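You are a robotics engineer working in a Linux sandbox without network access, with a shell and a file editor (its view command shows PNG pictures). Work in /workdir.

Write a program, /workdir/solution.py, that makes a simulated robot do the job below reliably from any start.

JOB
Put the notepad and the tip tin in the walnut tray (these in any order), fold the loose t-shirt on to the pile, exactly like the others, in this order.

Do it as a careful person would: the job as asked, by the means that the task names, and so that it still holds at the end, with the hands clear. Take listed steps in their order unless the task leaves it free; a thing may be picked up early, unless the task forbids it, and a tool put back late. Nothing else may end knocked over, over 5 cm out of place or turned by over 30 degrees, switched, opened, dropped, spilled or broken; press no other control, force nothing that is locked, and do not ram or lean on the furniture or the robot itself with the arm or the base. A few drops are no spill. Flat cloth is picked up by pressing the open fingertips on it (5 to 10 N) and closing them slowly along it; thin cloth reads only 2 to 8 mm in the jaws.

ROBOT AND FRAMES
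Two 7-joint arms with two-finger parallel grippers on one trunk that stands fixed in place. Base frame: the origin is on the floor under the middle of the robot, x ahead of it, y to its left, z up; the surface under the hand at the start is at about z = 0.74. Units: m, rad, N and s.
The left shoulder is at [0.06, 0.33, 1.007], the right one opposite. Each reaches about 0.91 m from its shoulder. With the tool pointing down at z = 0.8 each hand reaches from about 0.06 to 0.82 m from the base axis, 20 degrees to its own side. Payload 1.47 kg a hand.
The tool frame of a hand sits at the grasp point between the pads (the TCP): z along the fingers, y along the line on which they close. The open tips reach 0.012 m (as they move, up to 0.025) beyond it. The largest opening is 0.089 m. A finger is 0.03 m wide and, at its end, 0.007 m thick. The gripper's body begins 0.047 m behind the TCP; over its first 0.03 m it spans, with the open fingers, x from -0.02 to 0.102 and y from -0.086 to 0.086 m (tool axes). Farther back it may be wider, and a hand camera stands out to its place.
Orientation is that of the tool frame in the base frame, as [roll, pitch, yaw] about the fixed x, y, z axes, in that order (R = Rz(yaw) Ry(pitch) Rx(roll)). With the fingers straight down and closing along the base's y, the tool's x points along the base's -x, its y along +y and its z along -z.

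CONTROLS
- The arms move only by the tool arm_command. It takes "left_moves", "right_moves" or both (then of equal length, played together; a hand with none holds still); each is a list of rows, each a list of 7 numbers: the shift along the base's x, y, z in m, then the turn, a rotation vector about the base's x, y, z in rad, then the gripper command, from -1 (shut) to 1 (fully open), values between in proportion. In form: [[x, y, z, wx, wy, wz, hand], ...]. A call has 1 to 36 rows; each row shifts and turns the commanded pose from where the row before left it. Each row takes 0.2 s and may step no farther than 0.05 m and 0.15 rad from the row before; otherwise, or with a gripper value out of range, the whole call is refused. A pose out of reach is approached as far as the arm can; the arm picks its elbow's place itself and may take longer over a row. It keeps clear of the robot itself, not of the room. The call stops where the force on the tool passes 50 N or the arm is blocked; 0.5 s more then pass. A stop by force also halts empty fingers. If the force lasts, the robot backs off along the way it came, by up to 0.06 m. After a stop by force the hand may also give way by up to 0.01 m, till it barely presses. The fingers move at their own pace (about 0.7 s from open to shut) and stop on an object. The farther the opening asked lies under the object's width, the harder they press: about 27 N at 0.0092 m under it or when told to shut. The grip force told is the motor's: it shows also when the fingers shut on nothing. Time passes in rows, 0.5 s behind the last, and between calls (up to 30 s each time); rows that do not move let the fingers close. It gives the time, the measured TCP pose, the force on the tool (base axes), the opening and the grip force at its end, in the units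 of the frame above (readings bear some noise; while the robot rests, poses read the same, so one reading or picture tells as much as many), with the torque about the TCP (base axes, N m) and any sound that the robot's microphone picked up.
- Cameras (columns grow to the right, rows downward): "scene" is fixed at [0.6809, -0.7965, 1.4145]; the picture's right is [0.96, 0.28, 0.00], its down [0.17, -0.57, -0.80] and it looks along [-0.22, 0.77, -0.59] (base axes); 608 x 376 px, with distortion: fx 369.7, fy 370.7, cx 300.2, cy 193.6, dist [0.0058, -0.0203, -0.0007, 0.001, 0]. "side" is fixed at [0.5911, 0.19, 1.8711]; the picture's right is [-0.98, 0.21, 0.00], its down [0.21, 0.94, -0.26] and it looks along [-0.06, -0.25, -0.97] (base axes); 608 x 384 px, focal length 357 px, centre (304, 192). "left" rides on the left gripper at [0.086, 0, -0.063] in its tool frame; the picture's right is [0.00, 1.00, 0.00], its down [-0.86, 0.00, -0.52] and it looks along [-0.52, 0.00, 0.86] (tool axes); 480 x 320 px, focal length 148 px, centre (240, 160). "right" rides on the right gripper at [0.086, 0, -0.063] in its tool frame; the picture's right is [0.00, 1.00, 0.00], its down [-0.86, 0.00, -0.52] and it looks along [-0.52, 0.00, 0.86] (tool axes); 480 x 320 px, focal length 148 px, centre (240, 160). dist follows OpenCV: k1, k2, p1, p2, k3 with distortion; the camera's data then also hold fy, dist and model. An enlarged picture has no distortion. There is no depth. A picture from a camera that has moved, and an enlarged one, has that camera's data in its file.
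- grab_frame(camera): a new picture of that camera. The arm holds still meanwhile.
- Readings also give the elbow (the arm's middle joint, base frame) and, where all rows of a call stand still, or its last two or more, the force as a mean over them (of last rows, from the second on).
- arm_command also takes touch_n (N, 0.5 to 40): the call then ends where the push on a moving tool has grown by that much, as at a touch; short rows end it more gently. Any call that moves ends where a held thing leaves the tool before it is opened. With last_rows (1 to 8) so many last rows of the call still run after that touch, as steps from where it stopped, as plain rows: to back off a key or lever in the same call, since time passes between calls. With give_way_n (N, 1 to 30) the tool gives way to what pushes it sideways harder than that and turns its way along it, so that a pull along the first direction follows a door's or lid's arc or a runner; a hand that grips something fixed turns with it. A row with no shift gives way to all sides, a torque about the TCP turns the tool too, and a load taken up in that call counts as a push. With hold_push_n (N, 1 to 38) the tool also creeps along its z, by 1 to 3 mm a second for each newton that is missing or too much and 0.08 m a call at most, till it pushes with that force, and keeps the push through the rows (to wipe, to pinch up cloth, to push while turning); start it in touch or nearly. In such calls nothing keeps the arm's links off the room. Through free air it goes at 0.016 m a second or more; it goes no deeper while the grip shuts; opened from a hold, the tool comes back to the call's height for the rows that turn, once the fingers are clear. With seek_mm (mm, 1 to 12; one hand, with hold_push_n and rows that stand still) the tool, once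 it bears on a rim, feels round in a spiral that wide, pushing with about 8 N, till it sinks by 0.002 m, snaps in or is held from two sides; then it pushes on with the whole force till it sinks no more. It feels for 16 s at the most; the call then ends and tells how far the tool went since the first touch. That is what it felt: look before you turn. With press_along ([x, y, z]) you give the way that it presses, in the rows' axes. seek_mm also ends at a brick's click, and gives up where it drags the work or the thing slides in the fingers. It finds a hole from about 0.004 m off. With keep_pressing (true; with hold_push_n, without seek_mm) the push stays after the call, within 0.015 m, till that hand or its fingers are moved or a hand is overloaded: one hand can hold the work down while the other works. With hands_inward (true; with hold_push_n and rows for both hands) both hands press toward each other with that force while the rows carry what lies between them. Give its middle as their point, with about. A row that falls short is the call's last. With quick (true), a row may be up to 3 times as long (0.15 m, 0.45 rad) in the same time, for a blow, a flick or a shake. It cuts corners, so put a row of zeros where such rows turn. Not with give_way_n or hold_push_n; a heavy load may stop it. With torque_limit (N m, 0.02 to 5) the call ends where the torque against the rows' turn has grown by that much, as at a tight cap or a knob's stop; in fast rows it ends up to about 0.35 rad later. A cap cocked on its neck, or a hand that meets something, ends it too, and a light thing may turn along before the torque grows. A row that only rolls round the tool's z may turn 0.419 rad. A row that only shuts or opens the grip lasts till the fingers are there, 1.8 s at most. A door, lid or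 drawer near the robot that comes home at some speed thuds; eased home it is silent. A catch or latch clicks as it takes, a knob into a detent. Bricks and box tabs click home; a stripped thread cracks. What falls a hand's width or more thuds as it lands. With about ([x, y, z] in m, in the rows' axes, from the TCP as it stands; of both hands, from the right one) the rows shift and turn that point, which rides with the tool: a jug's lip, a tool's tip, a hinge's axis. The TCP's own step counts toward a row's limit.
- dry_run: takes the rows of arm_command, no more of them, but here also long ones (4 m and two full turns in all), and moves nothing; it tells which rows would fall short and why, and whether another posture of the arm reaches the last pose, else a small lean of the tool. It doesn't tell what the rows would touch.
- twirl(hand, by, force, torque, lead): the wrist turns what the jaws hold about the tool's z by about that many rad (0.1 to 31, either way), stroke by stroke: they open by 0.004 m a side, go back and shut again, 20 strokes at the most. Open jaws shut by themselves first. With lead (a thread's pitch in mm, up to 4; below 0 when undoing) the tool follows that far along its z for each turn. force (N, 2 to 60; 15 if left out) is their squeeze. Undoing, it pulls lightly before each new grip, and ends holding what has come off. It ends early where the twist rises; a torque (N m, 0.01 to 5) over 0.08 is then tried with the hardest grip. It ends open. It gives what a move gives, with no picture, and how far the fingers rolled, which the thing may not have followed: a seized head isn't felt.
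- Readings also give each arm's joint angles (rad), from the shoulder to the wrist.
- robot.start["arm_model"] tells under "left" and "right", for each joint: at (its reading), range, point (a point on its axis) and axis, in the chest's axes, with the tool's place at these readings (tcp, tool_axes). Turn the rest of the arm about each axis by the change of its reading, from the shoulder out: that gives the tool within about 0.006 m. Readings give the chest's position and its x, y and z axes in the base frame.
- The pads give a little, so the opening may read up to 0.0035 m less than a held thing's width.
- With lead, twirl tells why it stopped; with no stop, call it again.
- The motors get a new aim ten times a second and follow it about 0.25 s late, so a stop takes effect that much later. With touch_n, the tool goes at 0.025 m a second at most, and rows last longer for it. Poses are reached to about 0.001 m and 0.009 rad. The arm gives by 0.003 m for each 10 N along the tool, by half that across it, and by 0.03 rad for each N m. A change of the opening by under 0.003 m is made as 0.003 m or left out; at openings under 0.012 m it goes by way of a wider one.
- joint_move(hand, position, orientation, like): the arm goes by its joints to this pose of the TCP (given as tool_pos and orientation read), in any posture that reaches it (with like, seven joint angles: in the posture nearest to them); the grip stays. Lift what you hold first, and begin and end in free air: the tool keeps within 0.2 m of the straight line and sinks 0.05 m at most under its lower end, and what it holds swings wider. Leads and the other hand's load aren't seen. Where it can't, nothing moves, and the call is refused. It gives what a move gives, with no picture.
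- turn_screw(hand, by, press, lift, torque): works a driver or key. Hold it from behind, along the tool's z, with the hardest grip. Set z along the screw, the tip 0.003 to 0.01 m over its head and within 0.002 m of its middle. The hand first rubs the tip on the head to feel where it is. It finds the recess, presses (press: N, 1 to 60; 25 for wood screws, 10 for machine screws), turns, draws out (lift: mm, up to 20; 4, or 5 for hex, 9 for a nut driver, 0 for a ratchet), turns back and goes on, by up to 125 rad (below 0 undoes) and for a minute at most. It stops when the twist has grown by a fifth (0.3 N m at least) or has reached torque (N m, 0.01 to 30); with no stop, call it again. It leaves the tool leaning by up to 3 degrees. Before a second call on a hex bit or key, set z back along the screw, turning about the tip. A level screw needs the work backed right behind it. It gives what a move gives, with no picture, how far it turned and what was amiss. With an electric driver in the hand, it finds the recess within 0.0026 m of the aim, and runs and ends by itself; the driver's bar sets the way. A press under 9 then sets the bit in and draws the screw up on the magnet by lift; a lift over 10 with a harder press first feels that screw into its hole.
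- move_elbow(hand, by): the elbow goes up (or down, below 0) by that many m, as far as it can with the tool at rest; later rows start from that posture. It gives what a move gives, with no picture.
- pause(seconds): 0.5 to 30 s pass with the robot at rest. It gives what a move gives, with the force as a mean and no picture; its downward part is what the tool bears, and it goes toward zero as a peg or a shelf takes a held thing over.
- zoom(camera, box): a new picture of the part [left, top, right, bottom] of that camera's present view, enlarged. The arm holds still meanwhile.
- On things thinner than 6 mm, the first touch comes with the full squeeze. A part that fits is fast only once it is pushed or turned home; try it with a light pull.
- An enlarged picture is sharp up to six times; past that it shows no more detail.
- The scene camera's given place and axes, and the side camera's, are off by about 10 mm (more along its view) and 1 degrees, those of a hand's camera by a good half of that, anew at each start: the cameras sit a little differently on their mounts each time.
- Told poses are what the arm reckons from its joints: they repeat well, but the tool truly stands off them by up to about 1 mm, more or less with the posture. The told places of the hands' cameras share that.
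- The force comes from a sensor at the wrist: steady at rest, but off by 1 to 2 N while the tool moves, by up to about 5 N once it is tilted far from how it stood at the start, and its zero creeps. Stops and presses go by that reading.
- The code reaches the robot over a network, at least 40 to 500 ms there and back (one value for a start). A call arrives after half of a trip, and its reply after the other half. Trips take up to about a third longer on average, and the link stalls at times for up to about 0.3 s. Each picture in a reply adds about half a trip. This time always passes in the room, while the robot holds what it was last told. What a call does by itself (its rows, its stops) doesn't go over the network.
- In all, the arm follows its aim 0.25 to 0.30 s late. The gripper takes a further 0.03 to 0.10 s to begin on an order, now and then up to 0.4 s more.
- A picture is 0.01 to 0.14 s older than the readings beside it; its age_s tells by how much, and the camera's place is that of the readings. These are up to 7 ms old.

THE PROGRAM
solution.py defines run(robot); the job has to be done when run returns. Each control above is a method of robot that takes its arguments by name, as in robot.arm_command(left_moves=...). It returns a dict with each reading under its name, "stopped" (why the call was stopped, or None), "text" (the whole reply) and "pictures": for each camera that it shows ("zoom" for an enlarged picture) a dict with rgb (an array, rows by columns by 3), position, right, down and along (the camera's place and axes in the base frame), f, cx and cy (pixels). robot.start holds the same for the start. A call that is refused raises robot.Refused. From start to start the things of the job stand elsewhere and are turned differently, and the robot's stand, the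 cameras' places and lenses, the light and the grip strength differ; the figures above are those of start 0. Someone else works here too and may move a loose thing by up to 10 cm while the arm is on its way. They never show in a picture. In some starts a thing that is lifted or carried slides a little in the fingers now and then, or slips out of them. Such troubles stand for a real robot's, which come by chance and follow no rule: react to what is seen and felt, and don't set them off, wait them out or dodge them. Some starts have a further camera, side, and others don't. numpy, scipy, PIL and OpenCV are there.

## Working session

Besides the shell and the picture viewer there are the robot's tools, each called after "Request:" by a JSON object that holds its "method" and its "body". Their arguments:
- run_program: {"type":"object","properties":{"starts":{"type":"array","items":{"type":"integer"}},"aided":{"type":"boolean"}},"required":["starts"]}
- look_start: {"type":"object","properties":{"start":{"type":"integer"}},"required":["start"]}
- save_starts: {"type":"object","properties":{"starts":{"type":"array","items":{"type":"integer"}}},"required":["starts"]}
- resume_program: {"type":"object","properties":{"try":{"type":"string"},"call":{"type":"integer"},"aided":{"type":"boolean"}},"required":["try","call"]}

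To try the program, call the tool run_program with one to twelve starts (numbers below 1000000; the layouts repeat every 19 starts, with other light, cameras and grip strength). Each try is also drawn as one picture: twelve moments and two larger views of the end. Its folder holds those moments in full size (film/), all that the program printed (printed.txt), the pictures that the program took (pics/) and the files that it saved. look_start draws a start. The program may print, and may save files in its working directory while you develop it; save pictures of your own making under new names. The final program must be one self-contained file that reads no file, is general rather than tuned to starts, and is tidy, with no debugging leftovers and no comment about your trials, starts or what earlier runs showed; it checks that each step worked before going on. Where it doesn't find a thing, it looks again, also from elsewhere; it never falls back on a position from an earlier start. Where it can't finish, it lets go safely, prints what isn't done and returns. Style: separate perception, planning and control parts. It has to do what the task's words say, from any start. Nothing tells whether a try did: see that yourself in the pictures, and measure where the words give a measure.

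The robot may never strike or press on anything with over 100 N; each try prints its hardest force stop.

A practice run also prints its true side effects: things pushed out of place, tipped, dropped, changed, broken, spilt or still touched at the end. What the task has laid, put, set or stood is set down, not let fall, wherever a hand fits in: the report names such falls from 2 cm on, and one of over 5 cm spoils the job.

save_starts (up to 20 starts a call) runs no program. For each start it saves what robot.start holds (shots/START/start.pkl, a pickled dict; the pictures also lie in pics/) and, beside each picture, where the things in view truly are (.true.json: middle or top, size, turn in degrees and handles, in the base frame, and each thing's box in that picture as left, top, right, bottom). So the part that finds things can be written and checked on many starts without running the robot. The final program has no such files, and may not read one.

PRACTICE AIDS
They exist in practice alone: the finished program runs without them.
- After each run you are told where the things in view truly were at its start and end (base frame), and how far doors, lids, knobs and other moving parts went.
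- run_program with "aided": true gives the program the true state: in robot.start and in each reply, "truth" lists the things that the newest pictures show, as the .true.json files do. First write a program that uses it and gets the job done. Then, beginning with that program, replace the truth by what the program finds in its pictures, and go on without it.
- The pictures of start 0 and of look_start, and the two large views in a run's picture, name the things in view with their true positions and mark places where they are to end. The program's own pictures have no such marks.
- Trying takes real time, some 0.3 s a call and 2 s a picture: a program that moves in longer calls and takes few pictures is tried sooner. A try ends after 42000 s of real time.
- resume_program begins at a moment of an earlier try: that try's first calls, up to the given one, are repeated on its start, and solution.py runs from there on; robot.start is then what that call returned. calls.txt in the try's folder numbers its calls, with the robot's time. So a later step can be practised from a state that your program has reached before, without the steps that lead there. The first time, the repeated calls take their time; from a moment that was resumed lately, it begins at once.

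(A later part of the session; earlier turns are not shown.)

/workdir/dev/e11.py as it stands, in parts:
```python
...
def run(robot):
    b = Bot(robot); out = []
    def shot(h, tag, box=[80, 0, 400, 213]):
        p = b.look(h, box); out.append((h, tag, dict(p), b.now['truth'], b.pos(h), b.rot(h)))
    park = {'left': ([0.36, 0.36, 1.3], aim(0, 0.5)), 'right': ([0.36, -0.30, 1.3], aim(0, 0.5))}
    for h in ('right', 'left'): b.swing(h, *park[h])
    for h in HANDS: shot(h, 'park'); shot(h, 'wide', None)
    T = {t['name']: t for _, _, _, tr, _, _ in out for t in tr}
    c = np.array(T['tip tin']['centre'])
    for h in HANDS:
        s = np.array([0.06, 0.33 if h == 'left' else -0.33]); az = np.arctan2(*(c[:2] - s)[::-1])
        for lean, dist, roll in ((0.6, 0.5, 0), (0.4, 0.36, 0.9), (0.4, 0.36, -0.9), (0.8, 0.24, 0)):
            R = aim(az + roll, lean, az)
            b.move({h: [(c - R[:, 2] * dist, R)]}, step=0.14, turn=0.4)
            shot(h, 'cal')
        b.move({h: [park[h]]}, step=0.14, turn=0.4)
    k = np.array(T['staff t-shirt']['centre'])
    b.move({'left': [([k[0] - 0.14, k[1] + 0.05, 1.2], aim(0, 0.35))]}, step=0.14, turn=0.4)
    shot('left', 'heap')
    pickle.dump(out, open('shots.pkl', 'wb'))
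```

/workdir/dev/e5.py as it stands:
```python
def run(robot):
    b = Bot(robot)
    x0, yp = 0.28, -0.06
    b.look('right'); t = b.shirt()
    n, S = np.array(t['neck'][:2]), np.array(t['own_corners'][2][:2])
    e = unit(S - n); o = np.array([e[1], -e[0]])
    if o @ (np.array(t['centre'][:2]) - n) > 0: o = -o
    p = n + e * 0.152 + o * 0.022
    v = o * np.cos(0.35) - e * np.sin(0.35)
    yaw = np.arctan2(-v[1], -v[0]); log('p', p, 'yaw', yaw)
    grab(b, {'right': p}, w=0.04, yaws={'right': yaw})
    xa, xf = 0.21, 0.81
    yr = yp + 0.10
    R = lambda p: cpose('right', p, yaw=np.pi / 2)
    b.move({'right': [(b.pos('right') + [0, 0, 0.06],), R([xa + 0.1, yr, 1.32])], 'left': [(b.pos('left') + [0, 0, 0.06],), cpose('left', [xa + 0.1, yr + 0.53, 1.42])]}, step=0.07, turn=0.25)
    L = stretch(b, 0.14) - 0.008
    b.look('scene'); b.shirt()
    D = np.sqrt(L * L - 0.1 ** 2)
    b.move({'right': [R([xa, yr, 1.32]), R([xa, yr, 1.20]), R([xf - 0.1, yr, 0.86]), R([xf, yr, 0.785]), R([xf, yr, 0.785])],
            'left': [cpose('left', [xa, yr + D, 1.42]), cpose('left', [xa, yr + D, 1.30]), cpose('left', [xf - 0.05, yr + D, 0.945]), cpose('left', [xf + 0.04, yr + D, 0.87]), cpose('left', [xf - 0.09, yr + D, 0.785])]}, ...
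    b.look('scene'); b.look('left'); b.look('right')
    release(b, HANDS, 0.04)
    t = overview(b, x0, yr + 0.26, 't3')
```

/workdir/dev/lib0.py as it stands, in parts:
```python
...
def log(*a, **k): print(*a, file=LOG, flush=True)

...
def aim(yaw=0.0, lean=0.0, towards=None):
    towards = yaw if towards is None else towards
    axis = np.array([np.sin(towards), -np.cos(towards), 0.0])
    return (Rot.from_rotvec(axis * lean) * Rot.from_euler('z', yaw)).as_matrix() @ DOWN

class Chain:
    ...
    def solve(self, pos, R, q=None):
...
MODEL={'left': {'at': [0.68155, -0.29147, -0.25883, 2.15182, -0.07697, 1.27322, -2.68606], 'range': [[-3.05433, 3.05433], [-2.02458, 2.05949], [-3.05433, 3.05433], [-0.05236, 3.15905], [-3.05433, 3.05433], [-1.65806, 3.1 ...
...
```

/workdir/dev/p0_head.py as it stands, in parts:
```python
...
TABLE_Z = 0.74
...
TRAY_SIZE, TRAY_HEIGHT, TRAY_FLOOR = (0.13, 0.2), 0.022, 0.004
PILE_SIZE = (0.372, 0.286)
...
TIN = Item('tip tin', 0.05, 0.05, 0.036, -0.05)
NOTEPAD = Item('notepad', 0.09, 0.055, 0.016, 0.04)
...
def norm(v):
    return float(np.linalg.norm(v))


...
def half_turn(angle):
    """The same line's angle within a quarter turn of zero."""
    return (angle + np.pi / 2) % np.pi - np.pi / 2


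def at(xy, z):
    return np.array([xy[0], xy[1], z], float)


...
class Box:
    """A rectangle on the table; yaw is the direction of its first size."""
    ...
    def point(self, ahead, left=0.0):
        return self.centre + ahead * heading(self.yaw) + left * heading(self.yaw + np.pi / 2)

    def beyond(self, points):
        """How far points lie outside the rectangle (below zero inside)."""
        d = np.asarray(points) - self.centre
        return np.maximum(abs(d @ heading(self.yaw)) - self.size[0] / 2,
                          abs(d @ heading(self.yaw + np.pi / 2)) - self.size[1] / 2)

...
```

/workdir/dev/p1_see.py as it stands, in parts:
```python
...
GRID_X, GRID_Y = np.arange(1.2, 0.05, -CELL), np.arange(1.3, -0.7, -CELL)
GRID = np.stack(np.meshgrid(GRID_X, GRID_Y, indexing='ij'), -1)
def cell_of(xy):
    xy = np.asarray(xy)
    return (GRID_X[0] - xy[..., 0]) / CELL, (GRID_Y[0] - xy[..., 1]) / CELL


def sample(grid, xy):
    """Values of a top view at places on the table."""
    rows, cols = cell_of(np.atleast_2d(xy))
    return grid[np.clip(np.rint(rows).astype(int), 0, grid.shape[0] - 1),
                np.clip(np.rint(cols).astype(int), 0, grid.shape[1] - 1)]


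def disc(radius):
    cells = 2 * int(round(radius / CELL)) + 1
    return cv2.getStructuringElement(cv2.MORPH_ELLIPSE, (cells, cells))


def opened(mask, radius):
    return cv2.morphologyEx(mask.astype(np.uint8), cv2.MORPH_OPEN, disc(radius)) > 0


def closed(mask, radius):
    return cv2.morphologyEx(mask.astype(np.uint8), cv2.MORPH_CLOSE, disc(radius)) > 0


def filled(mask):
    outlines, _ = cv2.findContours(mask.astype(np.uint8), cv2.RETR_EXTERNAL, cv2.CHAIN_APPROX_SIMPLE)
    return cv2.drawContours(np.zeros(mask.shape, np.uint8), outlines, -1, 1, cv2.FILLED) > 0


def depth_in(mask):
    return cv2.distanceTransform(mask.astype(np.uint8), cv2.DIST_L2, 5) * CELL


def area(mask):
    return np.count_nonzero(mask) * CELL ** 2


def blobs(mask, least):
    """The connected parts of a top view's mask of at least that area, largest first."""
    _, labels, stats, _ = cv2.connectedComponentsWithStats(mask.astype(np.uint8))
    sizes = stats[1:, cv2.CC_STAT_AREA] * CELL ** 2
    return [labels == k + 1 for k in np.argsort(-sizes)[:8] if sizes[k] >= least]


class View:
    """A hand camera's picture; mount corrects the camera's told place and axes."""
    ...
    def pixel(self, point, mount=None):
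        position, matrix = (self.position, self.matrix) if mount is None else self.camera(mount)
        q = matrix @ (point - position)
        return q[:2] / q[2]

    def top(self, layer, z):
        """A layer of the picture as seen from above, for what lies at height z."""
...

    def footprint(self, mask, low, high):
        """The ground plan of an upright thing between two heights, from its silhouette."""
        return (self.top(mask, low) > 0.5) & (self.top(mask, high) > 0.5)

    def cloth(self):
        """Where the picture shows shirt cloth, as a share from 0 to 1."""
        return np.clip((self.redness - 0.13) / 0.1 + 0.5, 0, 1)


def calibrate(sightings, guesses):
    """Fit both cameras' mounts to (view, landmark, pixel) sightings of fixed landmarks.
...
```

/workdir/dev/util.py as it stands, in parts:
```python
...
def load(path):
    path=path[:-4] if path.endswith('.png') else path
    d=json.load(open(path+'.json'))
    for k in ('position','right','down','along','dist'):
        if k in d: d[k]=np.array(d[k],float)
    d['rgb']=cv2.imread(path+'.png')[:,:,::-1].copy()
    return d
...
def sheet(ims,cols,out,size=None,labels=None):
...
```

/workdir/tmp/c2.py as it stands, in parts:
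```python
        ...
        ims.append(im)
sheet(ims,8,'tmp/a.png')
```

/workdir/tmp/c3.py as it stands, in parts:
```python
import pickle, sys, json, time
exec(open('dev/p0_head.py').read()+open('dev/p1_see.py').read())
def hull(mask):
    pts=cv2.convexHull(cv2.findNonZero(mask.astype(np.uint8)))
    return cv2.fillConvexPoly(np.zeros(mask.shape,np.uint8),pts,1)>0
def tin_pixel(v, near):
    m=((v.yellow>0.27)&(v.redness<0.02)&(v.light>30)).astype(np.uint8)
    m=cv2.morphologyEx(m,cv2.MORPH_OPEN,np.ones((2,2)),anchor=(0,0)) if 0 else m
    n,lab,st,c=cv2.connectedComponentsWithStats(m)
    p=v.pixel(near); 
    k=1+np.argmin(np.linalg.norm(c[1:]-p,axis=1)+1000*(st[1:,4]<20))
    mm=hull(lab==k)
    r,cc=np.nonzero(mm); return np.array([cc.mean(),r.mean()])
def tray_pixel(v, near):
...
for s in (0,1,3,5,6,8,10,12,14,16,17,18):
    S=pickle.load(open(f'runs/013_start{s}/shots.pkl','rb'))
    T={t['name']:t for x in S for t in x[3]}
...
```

```bash
cd /workdir; cat > tmp/cal.py <<'E'
import pickle
src=open('tmp/c3.py').read().split('for s in (0,1,3')[0]
exec(src)
M={}
for s in (0,1,3,5,6,8,10,12,14,16,17,18):
    S=pickle.load(open(f'runs/013_start{s}/shots.pkl','rb'))
    T={t['name']:t for x in S for t in x[3]}
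    tin=np.array(T['tip tin']['centre']); tray=np.array(T['walnut tray']['top'])+[0,0,0.007]
    V=[View(x[0],x[2],np.zeros(6)) for x in S]; si=[]
    for v in V[:-1]:
        if 15<v.pixel(tin)[0]<465: si.append((v,'tin',tin_pixel(v,tin)))
        q=tray_pixel(v,tray)
        if q is not None: si.append((v,'tray',q))
    M[s]=calibrate(si,{'tin':tin+0.005,'tray':tray+0.005})[0]
pickle.dump(M,open('tmp/mounts.pkl','wb'))
E
python3 tmp/cal.py
cat > tmp/h1.py <<'E'
import pickle, sys
exec(open('dev/p0_head.py').read()+open('dev/p1_see.py').read())
sys.path.insert(0,'dev'); from util import sheet
M=pickle.load(open('tmp/mounts.pkl','rb')); ims=[]
for s in M:
    S=pickle.load(open(f'runs/013_start{s}/shots.pkl','rb'))
    T={t['name']:t for x in S for t in x[3]}; sh=T['staff t-shirt']
    v=View('left',S[-1][2],M[s]['left']); top=v.top(S[-1][2]['rgb'],0.748)
    m=[b for b in blobs(opened(v.top(v.cloth(),0.748)>0.5,0.002),0.02) if sample(b,sh['centre'][:2])[0]][0]
    fr=cv2.filter2D(m.astype(np.float32),-1,disc(0.035)/disc(0.035).sum())
    edge=m&(depth_in(m)<0.003); f=np.where(edge,fr,1)
    im=cv2.resize(top.astype(np.uint8)[:,:,::-1],None,fx=2,fy=2)
    for k in range(3):
        r,c=np.unravel_index(f.argmin(),f.shape); cv2.circle(im,(2*c,2*r),3,(0,255,0),-1); cv2.putText(im,'%.2f'%f[r,c],(2*c+4,2*r),0,0.45,(0,0,0),1)
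        f[np.linalg.norm(GRID-GRID[r,c],axis=-1)<0.04]=1
    for k,p in enumerate(sh['own_corners']+[sh['neck']]):
        r,c=cell_of(p[:2]); cv2.putText(im,str(k),(int(2*c)-4,int(2*r)+4),0,0.45,(255,255,0),1)
    r,c=map(int,cell_of(sh['centre'][:2])); ims.append(im[2*r-190:2*r+190,2*c-200:2*c+200])
sheet(ims,4,'tmp/a.png',labels=list(M))
E
python3 tmp/h1.py
```

```text
(no output)
```

View /workdir/tmp/a.png

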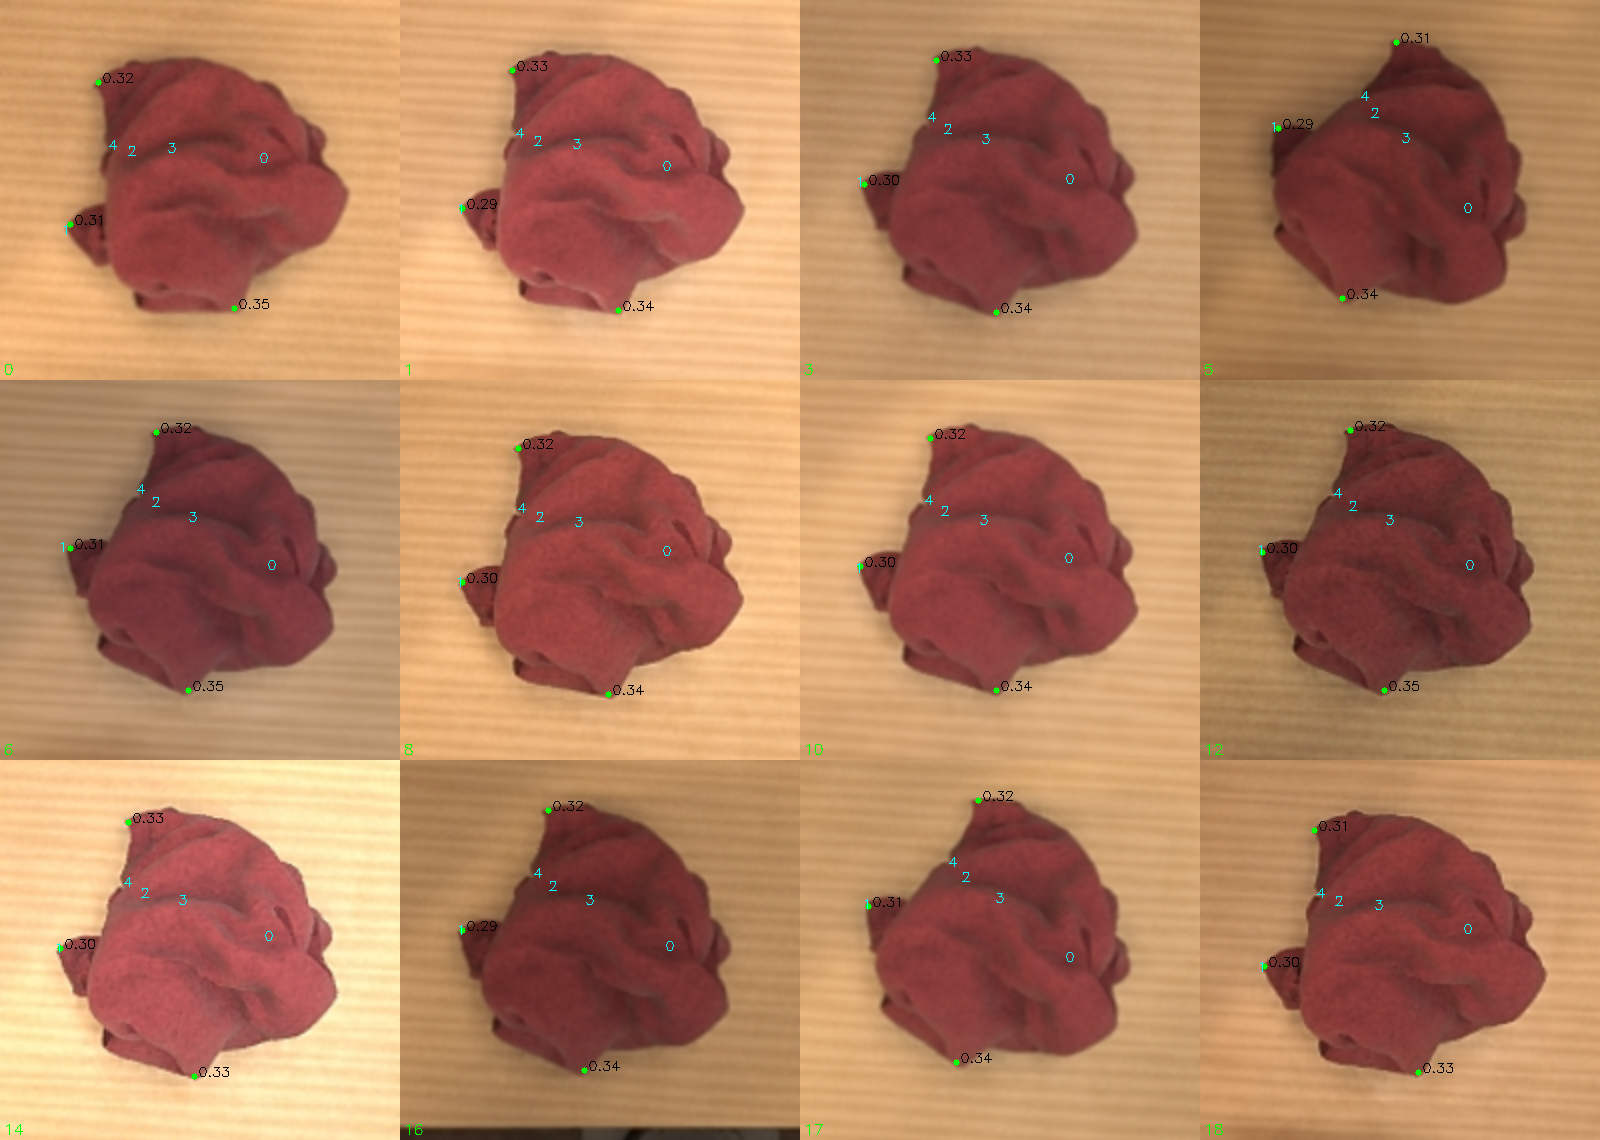

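```bash
cd /workdir; cat runs/*/log.txt | grep -v truth | sed -E 's/^\[[^]]*\] //; s/\|.*//; s/[0-9.-]+/#/g' | sort | uniq -c | sort -rn | cut -c1-260 | head -30; cat runs/012_start7/log.txt | cut -c1-230 | tail -22; head -8 runs/013_start3/calls.txt | cut -c1-420; grep -h -A2 swing runs/013_start3/log.txt | head -3; ls runs/012_start7; cat runs/012_start7/pics/122_zoom*.true.json | tr -d ' \n' | cut -c1-1500
```

```text
    413 move  
     64 swing  
     57 pinch  
     29 open  
     29 back  
     26 L #
     18 stretch stopped in row # (right hand): the force on the tool changed by as much as was asked; the commanded pose now lies on the row's line, as far along as the tool got stopped in row # (right hand): the force on the tool changed by as much as was ask
     12 stretch stopped in row # (left hand): the force on the tool changed by as much as was asked; the commanded pose now lies on the row's line, as far along as the tool got stopped in row # (left hand): the force on the tool changed by as much as was asked
      8 # #
      7 unreachable right [#, #, #] (np#float#(#), np#float#(#))
      6 touch stopped in row # (left hand): the force on the tool changed by as much as was asked; the commanded pose now lies on the row's line, as far along as the tool got stopped in row # (left hand): the force on the tool changed by as much as was asked; 
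      6   
      4 tip [# #]
      4 tip [# #     ]
      4 move  right hand out of reach, approached as far as the arm can: row # (row #: joint #, # at its end (# is at the shoulder); short by # m and # rad) 
      4 # (#, 'across', #)
      3 tip [ # #]
      3 move stopped in row # (right hand): the force on the tool changed by as much as was asked; the commanded pose now lies on the row's line, as far along as the tool got stopped in row # (right hand): the force on the tool changed by as much as was asked;
      3 move  right hand out of reach, approached as far as the arm can: row # (row #: the arm is stretched; short by # m and # rad) 
      3 # ('out', #)
      3 # ('in', #)
      2 {'name': 'notepad', 'centre': [#, #, #], 'size': [#, #, #], 'yaw': #, 'tilt': #, 'foot_top_z': [#, #]}
      2 tip [ # #     ]
      2 stretch  
      2 move  right hand out of reach, approached as far as the arm can: row # (row #: the arm would meet the other arm; short by # m and # rad) 
      2 # (#, 'along', #)
      1 {'name': 'tip tin', 'centre': [#, #, #], 'size': [#, #, #], 'yaw': #, 'tilt': #, 'foot_top_z': [#, #]}
      1 unreachable left [#, np#float#(#), #] (np#float#(#), np#float#(#))
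      1 tip [# # ]
      1 p [# #] yaw #
[288s t=164.8] move  | l [0.381, 0.3, 1.281] w0.0883 f[-0.6, 0.4, 0.1] | r [0.444, -0.171, 0.803] w0.0742 f[-0.3, -0.4, 0.3]
[290s t=166.9] move  | l [0.381, 0.3, 1.281] w0.0883 f[-0.6, 0.3, 0.2] | r [0.443, -0.172, 0.804] w0.0547 f[-0.2, -0.1, 0.8]
[294s t=170.4] move  | l [0.381, 0.3, 1.281] w0.0883 f[-0.5, 0.2, 0.0] | r [0.81, -0.248, 0.776] w0.0547 f[-0.3, -0.1, -0.5]
[295s t=172.4] move stopped in row 4 (right hand): the force on the tool changed by as much as was asked; the commanded pose now lies on the row's line, as far along as the tool got stopped in row 4 (right hand): the force on the 
[296s t=173.8] move  | l [0.381, 0.3, 1.281] w0.0883 f[-0.6, 0.3, 0.1] | r [0.811, -0.248, 0.77] w0.0672 f[-0.4, -0.2, 0.2]
[297s t=176.2] move  | l [0.381, 0.3, 1.281] w0.0883 f[-0.5, 0.3, 0.1] | r [0.809, -0.248, 0.869] w0.0672 f[-0.5, -0.2, 0.4]
[299s t=180.3] move  | l [0.584, 0.347, 0.86] w0.0496 f[0.1, -0.3, 0.0] | r [0.398, 0.345, 0.861] w0.0499 f[0.0, -0.1, 0.0]
[310s t=182.9] move  | l [0.584, 0.347, 0.773] w0.0496 f[-0.1, -0.2, -0.1] | r [0.393, 0.348, 0.774] w0.0506 f[0.3, -0.3, 0.6]
[ 0.08936976  0.17694888 -0.98015414]
[355s t=186.9] pinch  | l [0.587, 0.347, 0.769] w0.0080 f[-1.0, 0.0, 8.7] | r [0.395, 0.351, 0.771] w0.0035 f[0.6, -1.6, 6.9]
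[392s t=190.2] move  | l [0.58, 0.265, 1.184] w0.0077 f[0.2, 0.0, -1.3] | r [0.414, 0.173, 1.181] w0.0032 f[-0.2, 0.1, -1.0]
[419s t=192.5] stretch stopped in row 5 (right hand): the force on the tool changed by as much as was asked; the commanded pose now lies on the row's line, as far along as the tool got stopped in row 5 (right hand): the force on t
L 0.22497722106915624
   truth {'own_corners': [[0.611, 0.289, 0.844], [0.385, 0.198, 0.824], [0.371, 0.156, 0.874], [0.517, 0.224, 0.918]], 'neck': [0.518, 0.21, 0.84], 'lies_open': 0.09, 'top_z': 1.182}
[477s t=197.4] move  | l [0.719, -0.082, 1.18] w0.0067 f[-0.5, -1.1, -0.8] | r [0.729, -0.304, 1.181] w0.0032 f[-0.9, 1.2, 0.5]
   truth {'own_corners': [[0.745, -0.123, 0.848], [0.735, -0.341, 0.821], [0.745, -0.355, 0.881], [0.744, -0.19, 0.927]], 'neck': [0.768, -0.188, 0.852], 'lies_open': 0.08, 'top_z': 1.183}
[530s t=201.8] move  | l [0.344, -0.1, 0.83] w0.0064 f[0.4, -2.4, 0.3] | r [0.356, -0.323, 0.83] w0.0032 f[0.3, 2.6, 0.2]
[562s t=204.1] open  | l [0.345, -0.1, 0.83] w0.0397 f[-0.1, 0.0, -0.2] | r [0.356, -0.323, 0.83] w0.0403 f[0.0, -0.2, 0.2]
[578s t=205.7] back  | l [0.344, -0.1, 0.93] w0.0397 f[-0.2, 0.0, -0.5] | r [0.356, -0.323, 0.93] w0.0403 f[0.2, -0.8, -0.1]
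[584s t=207.9] move  | l [0.401, 0.35, 1.2] w0.0890 f[0.3, -0.4, 0.1] | r [0.42, -0.199, 1.2] w0.0890 f[-0.9, -0.1, 0.8]
   truth {'own_corners': [[0.641, -0.093, 0.784], [0.675, -0.351, 0.753], [0.615, -0.391, 0.741], [0.577, -0.186, 0.784]], 'neck': [0.663, -0.191, 0.782], 'lies_open': 0.36, 'top_z': 0.814}
[585s t=210.1] move  | l [0.401, 0.35, 1.2] w0.0890 f[-0.1, 0.3, 0.2] | r [0.3, -0.35, 1.3] w0.0890 f[-0.2, 0.4, 1.1]
1 3.3 s joint_move
2 6.9 s joint_move
3 6.9 s zoom
4 7.0 s grab_frame
5 7.2 s zoom
6 7.3 s grab_frame
7 8.9 s arm_command
8 8.9 s zoom
[2s t=3.3] swing  | l [0.449, 0.11, 1.031] w0.0888 f[-0.3, -0.2, -0.1] | r [0.36, -0.3, 1.3] w0.0888 f[-0.1, 0.2, 0.1]
[4s t=6.9] swing  | l [0.36, 0.36, 1.3] w0.0888 f[-0.3, -0.2, -0.9] | r [0.36, -0.3, 1.3] w0.0888 f[0.0, 0.1, 0.3]
[6s t=8.9] move  | l [0.468, -0.087, 1.209] w0.0888 f[-0.5, 0.1, -1.7] | r [0.36, -0.3, 1.3] w0.0888 f[0.0, -0.2, -0.2]
calls.txt
film
film.png
log.txt
pics
printed.txt
solution.pycat: 'runs/012_start7/pics/122_zoom*.true.json': No such file or directory
```

```bash
cd /workdir/tmp; cat > q.py <<'E'
exec(open('../dev/lib0.py').read())
for h,y in (('left',0.33),('right',-0.33)):
    c=Chain(MODEL[h],np.array([0,0,1.007]))
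    for x in (0.36,0.42):
        q,e=c.solve(np.array([x,y,1.3]),aim(0,0.5 if x<0.4 else 0.35)); print(h,x,q.round(2),round(e,4))
E
python3 q.py; grep -h "touch stopped" ../runs/*/log.txt | head -1 | cut -c1-700; grep -h "would meet" ../runs/*/log.txt | head -2 | cut -c1-400
```

```text
left 0.36 [ 0.   -0.74  0.    1.85 -0.    1.53  0.  ] 0.0
left 0.42 [ 0.   -0.44  0.    1.59 -0.    1.64  0.  ] 0.0
right 0.36 [ 0.   -0.74  0.    1.85  0.    1.53 -0.  ] 0.0
right 0.42 [ 0.   -0.44  0.    1.59  0.    1.64 -0.  ] 0.0
[7s t=11.7] touch stopped in row 15 (left hand): the force on the tool changed by as much as was asked; the commanded pose now lies on the row's line, as far along as the tool got stopped in row 15 (left hand): the force on the tool changed by as much as was asked; the commanded pose now lies on the row's line, as far along as the tool got | l [0.464, 0.691, 0.752] w0.0887 f[0.1, -0.2, 0.5] | r [0.45, -0.3, 1.2] w0.0887 f[0.1, 0.1, 0.1]
[892s t=50.7] move  right hand out of reach, approached as far as the arm can: row 4 (row 4: the arm would meet the other arm; short by 0.075 m and 0.14 rad) | l [0.669, 0.764, 0.8] w0.0035 f[0.0, 0.0, 0.1] | r [0.336, 0.338, 0.926] w0.0496 f[0.0, 0.6, 0.9]
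[741s t=44.5] move  right hand out of reach, approached as far as the arm can: row 4 (row 4: the arm would meet the other arm; short by 0.009 m and 0.017 rad) | l [0.619, 0.667, 0.801] w0.0035 f[-0.2, -0.2, 0.4] | r [0.305, 0.266, 0.871] w0.0495 f[0.5, -0.8, 1.5]
```

```bash
cd /workdir; python3 - <<'E'
s=open('dev/p1_see.py').read()
s=s.replace('''def depth_in(mask):''','''def hull(mask):
    corners = cv2.convexHull(cv2.findNonZero(mask.astype(np.uint8)))
    return cv2.fillConvexPoly(np.zeros(mask.shape, np.uint8), corners, 1) > 0


def depth_in(mask):''')
s=s.replace('''    def footprint(self''','''    def covers(self, box, z):
        """Whether the picture shows all of a rectangle at height z."""
        rows, cols = self.light.shape
        pixels = np.array([self.pixel(at(corner, z)) for corner in box.corners()])
        return bool(np.all(pixels > 2) and np.all(pixels < (cols - 3, rows - 3)))

    def footprint(self''')
open('dev/p1_see.py','w').write(s)
s=open('dev/p0_head.py').read()
s=s.replace('''    def beyond(self''','''    def corners(self):
        return [self.point(a * self.size[0] / 2, b * self.size[1] / 2) for a in (-1, 1) for b in (-1, 1)]

    def measures(self, size, tolerance):
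        return bool(np.all(abs(np.sort(self.size) - np.sort(size)) < tolerance))

    def beyond(self''')
open('dev/p0_head.py','w').write(s)
E
cat > dev/p2_find.py <<'E'
# ----------------------------------------------------------------------------
# Perception: the table, the pile, the tray and the small things
# ----------------------------------------------------------------------------

@dataclass
class Table:
    near: float
    far: float
    left: float
    right: float

    def holds(self, points, margin=0.0):
        x, y = points[..., 0], points[..., 1]
        return ((x > self.near + margin) & (x < self.far - margin)
                & (y > self.right + margin) & (y < self.left - margin))


def find_pile(view, top):
    """The rectangle of the folded shirts, or None."""
    for part in blobs(opened(view.top(view.cloth(), top - 0.006) > 0.5, 0.006), 0.06):
        box = Box.around(GRID[part])
        if box.measures(PILE_SIZE, 0.05) and area(filled(part)) > 0.78 * np.prod(box.size):
            return box
    return None


def find_table(view, pile):
    """The table's edges, each as the sharpest fall in brightness away from the pile."""
    light = np.log(view.top(view.light, TABLE_Z) + 1)

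    def edge(profile, places, low, high, sign):
        fall = sign * np.gradient(ndimage.gaussian_filter1d(profile, 1.5))
        return float(places[np.argmax(np.where((places > low) & (places < high), fall, -np.inf))])

    x, y = pile.centre
    along_x = np.median(light[:, (GRID_Y > y + 0.2) & (GRID_Y < y + 0.9)], axis=1)
    near = edge(along_x, GRID_X, x - 0.4, x - 0.18, -1)
    far = edge(along_x, GRID_X, x + 0.4, x + 0.7, 1)
    along_y = np.median(light[(GRID_X > near + 0.03) & (GRID_X < far - 0.03)], axis=0)
    return Table(near, far, edge(along_y, GRID_Y, y + 0.9, y + 1.3, 1), edge(along_y, GRID_Y, y - 0.5, y - 0.18, -1))


def find_tray(view, pile):
    """The tray's outer rectangle, or None."""
    rim = TABLE_Z + TRAY_HEIGHT
    around = abs(pile.beyond(GRID) - 0.05) < 0.04
    wood = np.percentile(view.top(view.light, rim)[around], 75)
    dark = (view.light < 0.55 * wood) & (view.redness < 0.2) & (view.warmth > 0.05)
    for part in blobs(opened(view.footprint(dark, TABLE_Z, rim) & (pile.beyond(GRID) > 0.005), 0.002), 0.004):
        box = Box.around(GRID[part])
        if box.measures(TRAY_SIZE, 0.02):
            return box
    return None


def item_colour(view, item):
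    if item is TIN:
        return (view.yellow > 0.27) & (view.redness < 0.0) & (view.warmth < 0.27) & (view.light > 30)
    return (view.warmth < 0.02) & (view.blue > 0.92) & (view.light > 30)


def find_item(view, item, region, floor):
    """The rectangle of the tin or the notepad, standing at height floor in the region, or None."""
    mask = view.top(item_colour(view, item), floor + item.height) > 0.5
    if item is TIN:
        mask &= view.top(item_colour(view, item), floor) > 0.5
    for part in blobs(closed(opened(mask & region, 0.002), 0.004), 0.25 * item.length * item.width):
        box = Box.around(GRID[part])
        if box.measures((item.length, item.width), 0.022):
            if box.size[0] < box.size[1]:
                box = Box(box.centre, box.size[::-1], half_turn(box.yaw + np.pi / 2))
            return box
    return None


def sight_tin(view, near):
    """The middle of the tin's silhouette, in pixels, or None."""
    expected = view.pixel(near)
    reach = 0.04 * view.picture['f'] / norm(near - view.position)
    count, labels, stats, centres = cv2.connectedComponentsWithStats(item_colour(view, TIN).astype(np.uint8))
    close = [k for k in range(1, count) if norm(centres[k] - expected) < reach and stats[k, cv2.CC_STAT_AREA] > 20]
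    if not close or not view.covers(Box(near[:2], (0.09, 0.09), 0), near[2]):
        return None
    rows, cols = np.nonzero(hull(labels == max(close, key=lambda k: stats[k, cv2.CC_STAT_AREA])))
    return np.array([cols.mean(), rows.mean()])


def sight_tray(view, pile):
    """The middle of the tray, in pixels, or None."""
    tray = find_tray(view, pile)
    if tray is None or not view.covers(tray, TABLE_Z):
        return None
    return view.pixel(at(tray.centre, TABLE_Z + TRAY_HEIGHT / 2))


E
cat > tmp/f1.py <<'E'
import pickle, sys, time
exec(''.join(open(f'dev/{n}.py').read() for n in ('p0_head','p1_see','p2_find')))
np.set_printoptions(precision=0,suppress=True,linewidth=250)
for s in (0,1,3,5,6,8,10,12,14,16,17,18):
    S=pickle.load(open(f'runs/013_start{s}/shots.pkl','rb'))
    T={t['name']:t for x in S for t in x[3]}
    tin=np.array(T['tip tin']['centre']); tray=np.array(T['walnut tray']['top'])
    V=[View(x[0],x[2],np.zeros(6)) for x in S]; t=time.time()
    pile=find_pile(V[2],0.78); tb=find_item(V[2],TIN,pile.beyond(GRID)<0,0.78); g=at(tb.centre,0.8)
    si=[(v,n,p) for v in V[:-1] for n,p in (('tin',sight_tin(v,g)),('tray',sight_tray(v,pile))) if p is not None]
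    mo,ma,miss=calibrate(si,{'tin':g,'tray':at(find_tray(V[2],pile).centre,0.75)}); t=time.time()-t
    V=[View(x[0],x[2],mo[x[0]]) for x in S]
    pile=find_pile(V[2],0.779); tb=find_table(V[1],pile)
    print(s,'%.1fs'%t,len(si),'miss',np.percentile(miss,[50,100])*10,'tin',(ma['tin']-tin)*1000,'pile',pile.centre*1000,np.array(pile.size)*1000,round(np.degrees(pile.yaw),1),'table',np.array([tb.near-tray[0]+.53,tb.far-tray[0],tb.left,tb.right,tb.left-pile.centre[1]])*1000)
    o=[]
    for v in [V[2]]+V[8:12]:
        r=[]
        for b,c,yaw in ((find_tray(v,pile),tray,0),(find_item(v,TIN,tb.holds(GRID),0.779),tin,None),(find_item(v,NOTEPAD,tb.holds(GRID),0.779),T['notepad']['centre'],T['notepad']['yaw']+90)):
            r.append('-' if b is None else ','.join('%d'%round(k) for k in [*(b.centre-c[:2])*1000]+([] if yaw is None else [np.degrees(b.yaw)-yaw])))
        o.append(' '.join(r))
    print('    ',' | '.join(o))
E
python3 tmp/f1.py
```

```text
0 0.4s 21 miss [3. 8.] tin [ 1. -0.  7.] pile [ 444. -182.] [352. 284.] 0.0 table [  -2.  306.  928. -578. 1110.]
     0,1,0 3,-1 - | 1,1,1 4,-1 - | 2,0,1 4,-1 - | 1,0,0 3,2 - | 2,-1,1 4,-1 -
1 0.3s 20 miss [ 4. 12.] tin [2. 1. 5.] pile [ 503. -308.] [354. 281.] -3.3 table [  -2.  252.  780. -694. 1088.]
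     0,2,0 4,0 0,2,-1 | 1,1,0 4,1 -2,0,-1 | 2,0,0 3,-1 1,1,-1 | 0,-1,0 7,0 0,0,0 | -1,0,0 3,1 -3,-1,0
3 0.4s 21 miss [3. 9.] tin [0. 0. 8.] pile [ 604. -258.] [353. 280.] 5.4 table [  -8.  126.  874. -668. 1132.]
     -3,1,0 2,1 - | -4,0,0 2,0 - | -2,2,0 3,0 -1,0,2 | -2,1,0 2,2 -4,-3,-1 | -2,1,0 3,-1 -2,-2,0
5 0.4s 20 miss [2. 8.] tin [-0.  0.  7.] pile [ 394. -265.] [352. 278.] 0.0 table [  -4.  350.  878. -626. 1143.]
     -1,0,0 0,1 - | -1,-1,-1 2,0 - | 0,-1,0 1,-2 - | -1,0,0 1,1 - | -2,0,0 2,1 -3,-2,1
6 0.3s 20 miss [ 3. 10.] tin [ 0. -0.  5.] pile [ 507. -293.] [358. 285.] 3.7 table [  -6.  246.  780. -694. 1073.]
     1,1,0 1,-1 -4,0,1 | 0,3,0 1,1 -6,0,1 | 1,1,0 2,0 -2,1,0 | 0,2,1 0,1 -4,-2,1 | -1,1,0 1,1 -6,-1,1
8 0.4s 22 miss [ 4. 12.] tin [0. 1. 6.] pile [ 602. -174.] [352. 284.] 0.0 table [  -4.  144.  978. -672. 1152.]
     -3,1,1 2,2 - | -2,1,0 3,1 - | -2,1,0 2,0 - | -2,1,0 6,1 - | -2,0,0 2,0 -
10 0.4s 20 miss [ 3. 16.] tin [2. 0. 6.] pile [ 452. -308.] [356. 284.] 0.0 table [  -2.  302.  780. -634. 1088.]
     1,1,0 4,-1 - | 1,0,-1 4,1 - | 2,0,-1 3,-1 -4,2,2 | 2,0,0 6,0 -8,-1,-13 | 1,0,0 4,0 -
12 0.3s 20 miss [2. 6.] tin [1. 1. 6.] pile [ 409. -242.] [354. 283.] 1.8 table [  -4.  338.  880. -684. 1122.]
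     1,-1,0 1,0 - | 1,0,0 2,0 - | 1,1,0 2,-1 -2,0,0 | 1,0,0 2,1 -2,0,-1 | 0,0,0 2,0 -5,-1,1
14 0.4s 22 miss [ 3. 21.] tin [1. 1. 3.] pile [503.   7.] [354. 290.] 0.0 table [  -2.  236. 1176. -322. 1169.]
     -1,-1,0 -1,2 - | 0,-1,0 1,0 - | 0,-1,0 1,0 -4,-2,0 | -2,-2,0 9,0 - | 0,-1,0 1,1 -5,-2,0
16 0.3s 19 miss [ 3. 12.] tin [0. 1. 5.] pile [ 456. -286.] [355. 283.] 3.7 table [  -2.  312.  832. -670. 1118.]
     0,1,0 1,1 - | -1,-1,0 0,1 - | 1,1,0 1,1 - | -1,-1,0 0,3 - | -1,-1,0 1,1 -
17 0.4s 22 miss [ 4. 10.] tin [ 2. -0.  7.] pile [420.  34.] [352. 292.] 0.0 table [  -0.  356. 1176. -322. 1142.]
     1,-4,0 1,3 - | 1,-1,0 4,0 - | 1,-1,0 5,-1 0,-3,1 | 0,-2,0 2,2 - | 1,-2,0 4,-1 -
18 0.4s 20 miss [ 2. 13.] tin [ 2. -1.  5.] pile [ 495. -240.] [354. 285.] -1.7 table [  -0.  256.  876. -626. 1116.]
     0,-1,0 5,-3 -6,-1,-1 | -1,-1,0 4,-1 -4,-1,0 | 1,-1,0 4,-3 -4,-1,0 | 1,0,0 8,-1 -5,-2,0 | 1,-1,0 3,-2 -5,-2,0
```

```bash
cd /workdir; cat > tmp/f2.py <<'E'
import pickle, sys, time
exec(''.join(open(f'dev/{n}.py').read() for n in ('p0_head','p1_see','p2_find')))
sys.path.insert(0,'dev'); from util import sheet
M=pickle.load(open('tmp/mounts.pkl','rb')); ims=[]
for s in (0,3,8,12,14,17,18):
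    S=pickle.load(open(f'runs/013_start{s}/shots.pkl','rb'))
    T={t['name']:t for x in S for t in x[3]}
    r,c=map(int,cell_of(T['notepad']['centre'][:2])); sl=np.s_[r-35:r+35,c-35:c+35]
    for k in (2,8,9,11):
        v=View('right',S[k][2],M[s]['right'])
        f=lambda a: cv2.resize(a[sl],None,fx=2.5,fy=2.5)
        ims.append(f(v.top(v.rgb,0.795).astype(np.uint8)[:,:,::-1]))
        ims.append(f(cv2.applyColorMap(np.clip(v.top(v.warmth,0.795)*800+128,0,255).astype(np.uint8),cv2.COLORMAP_JET)))
sheet(ims,8,'tmp/a.png')
E
python3 tmp/f2.py
```

```text
(no output)
```

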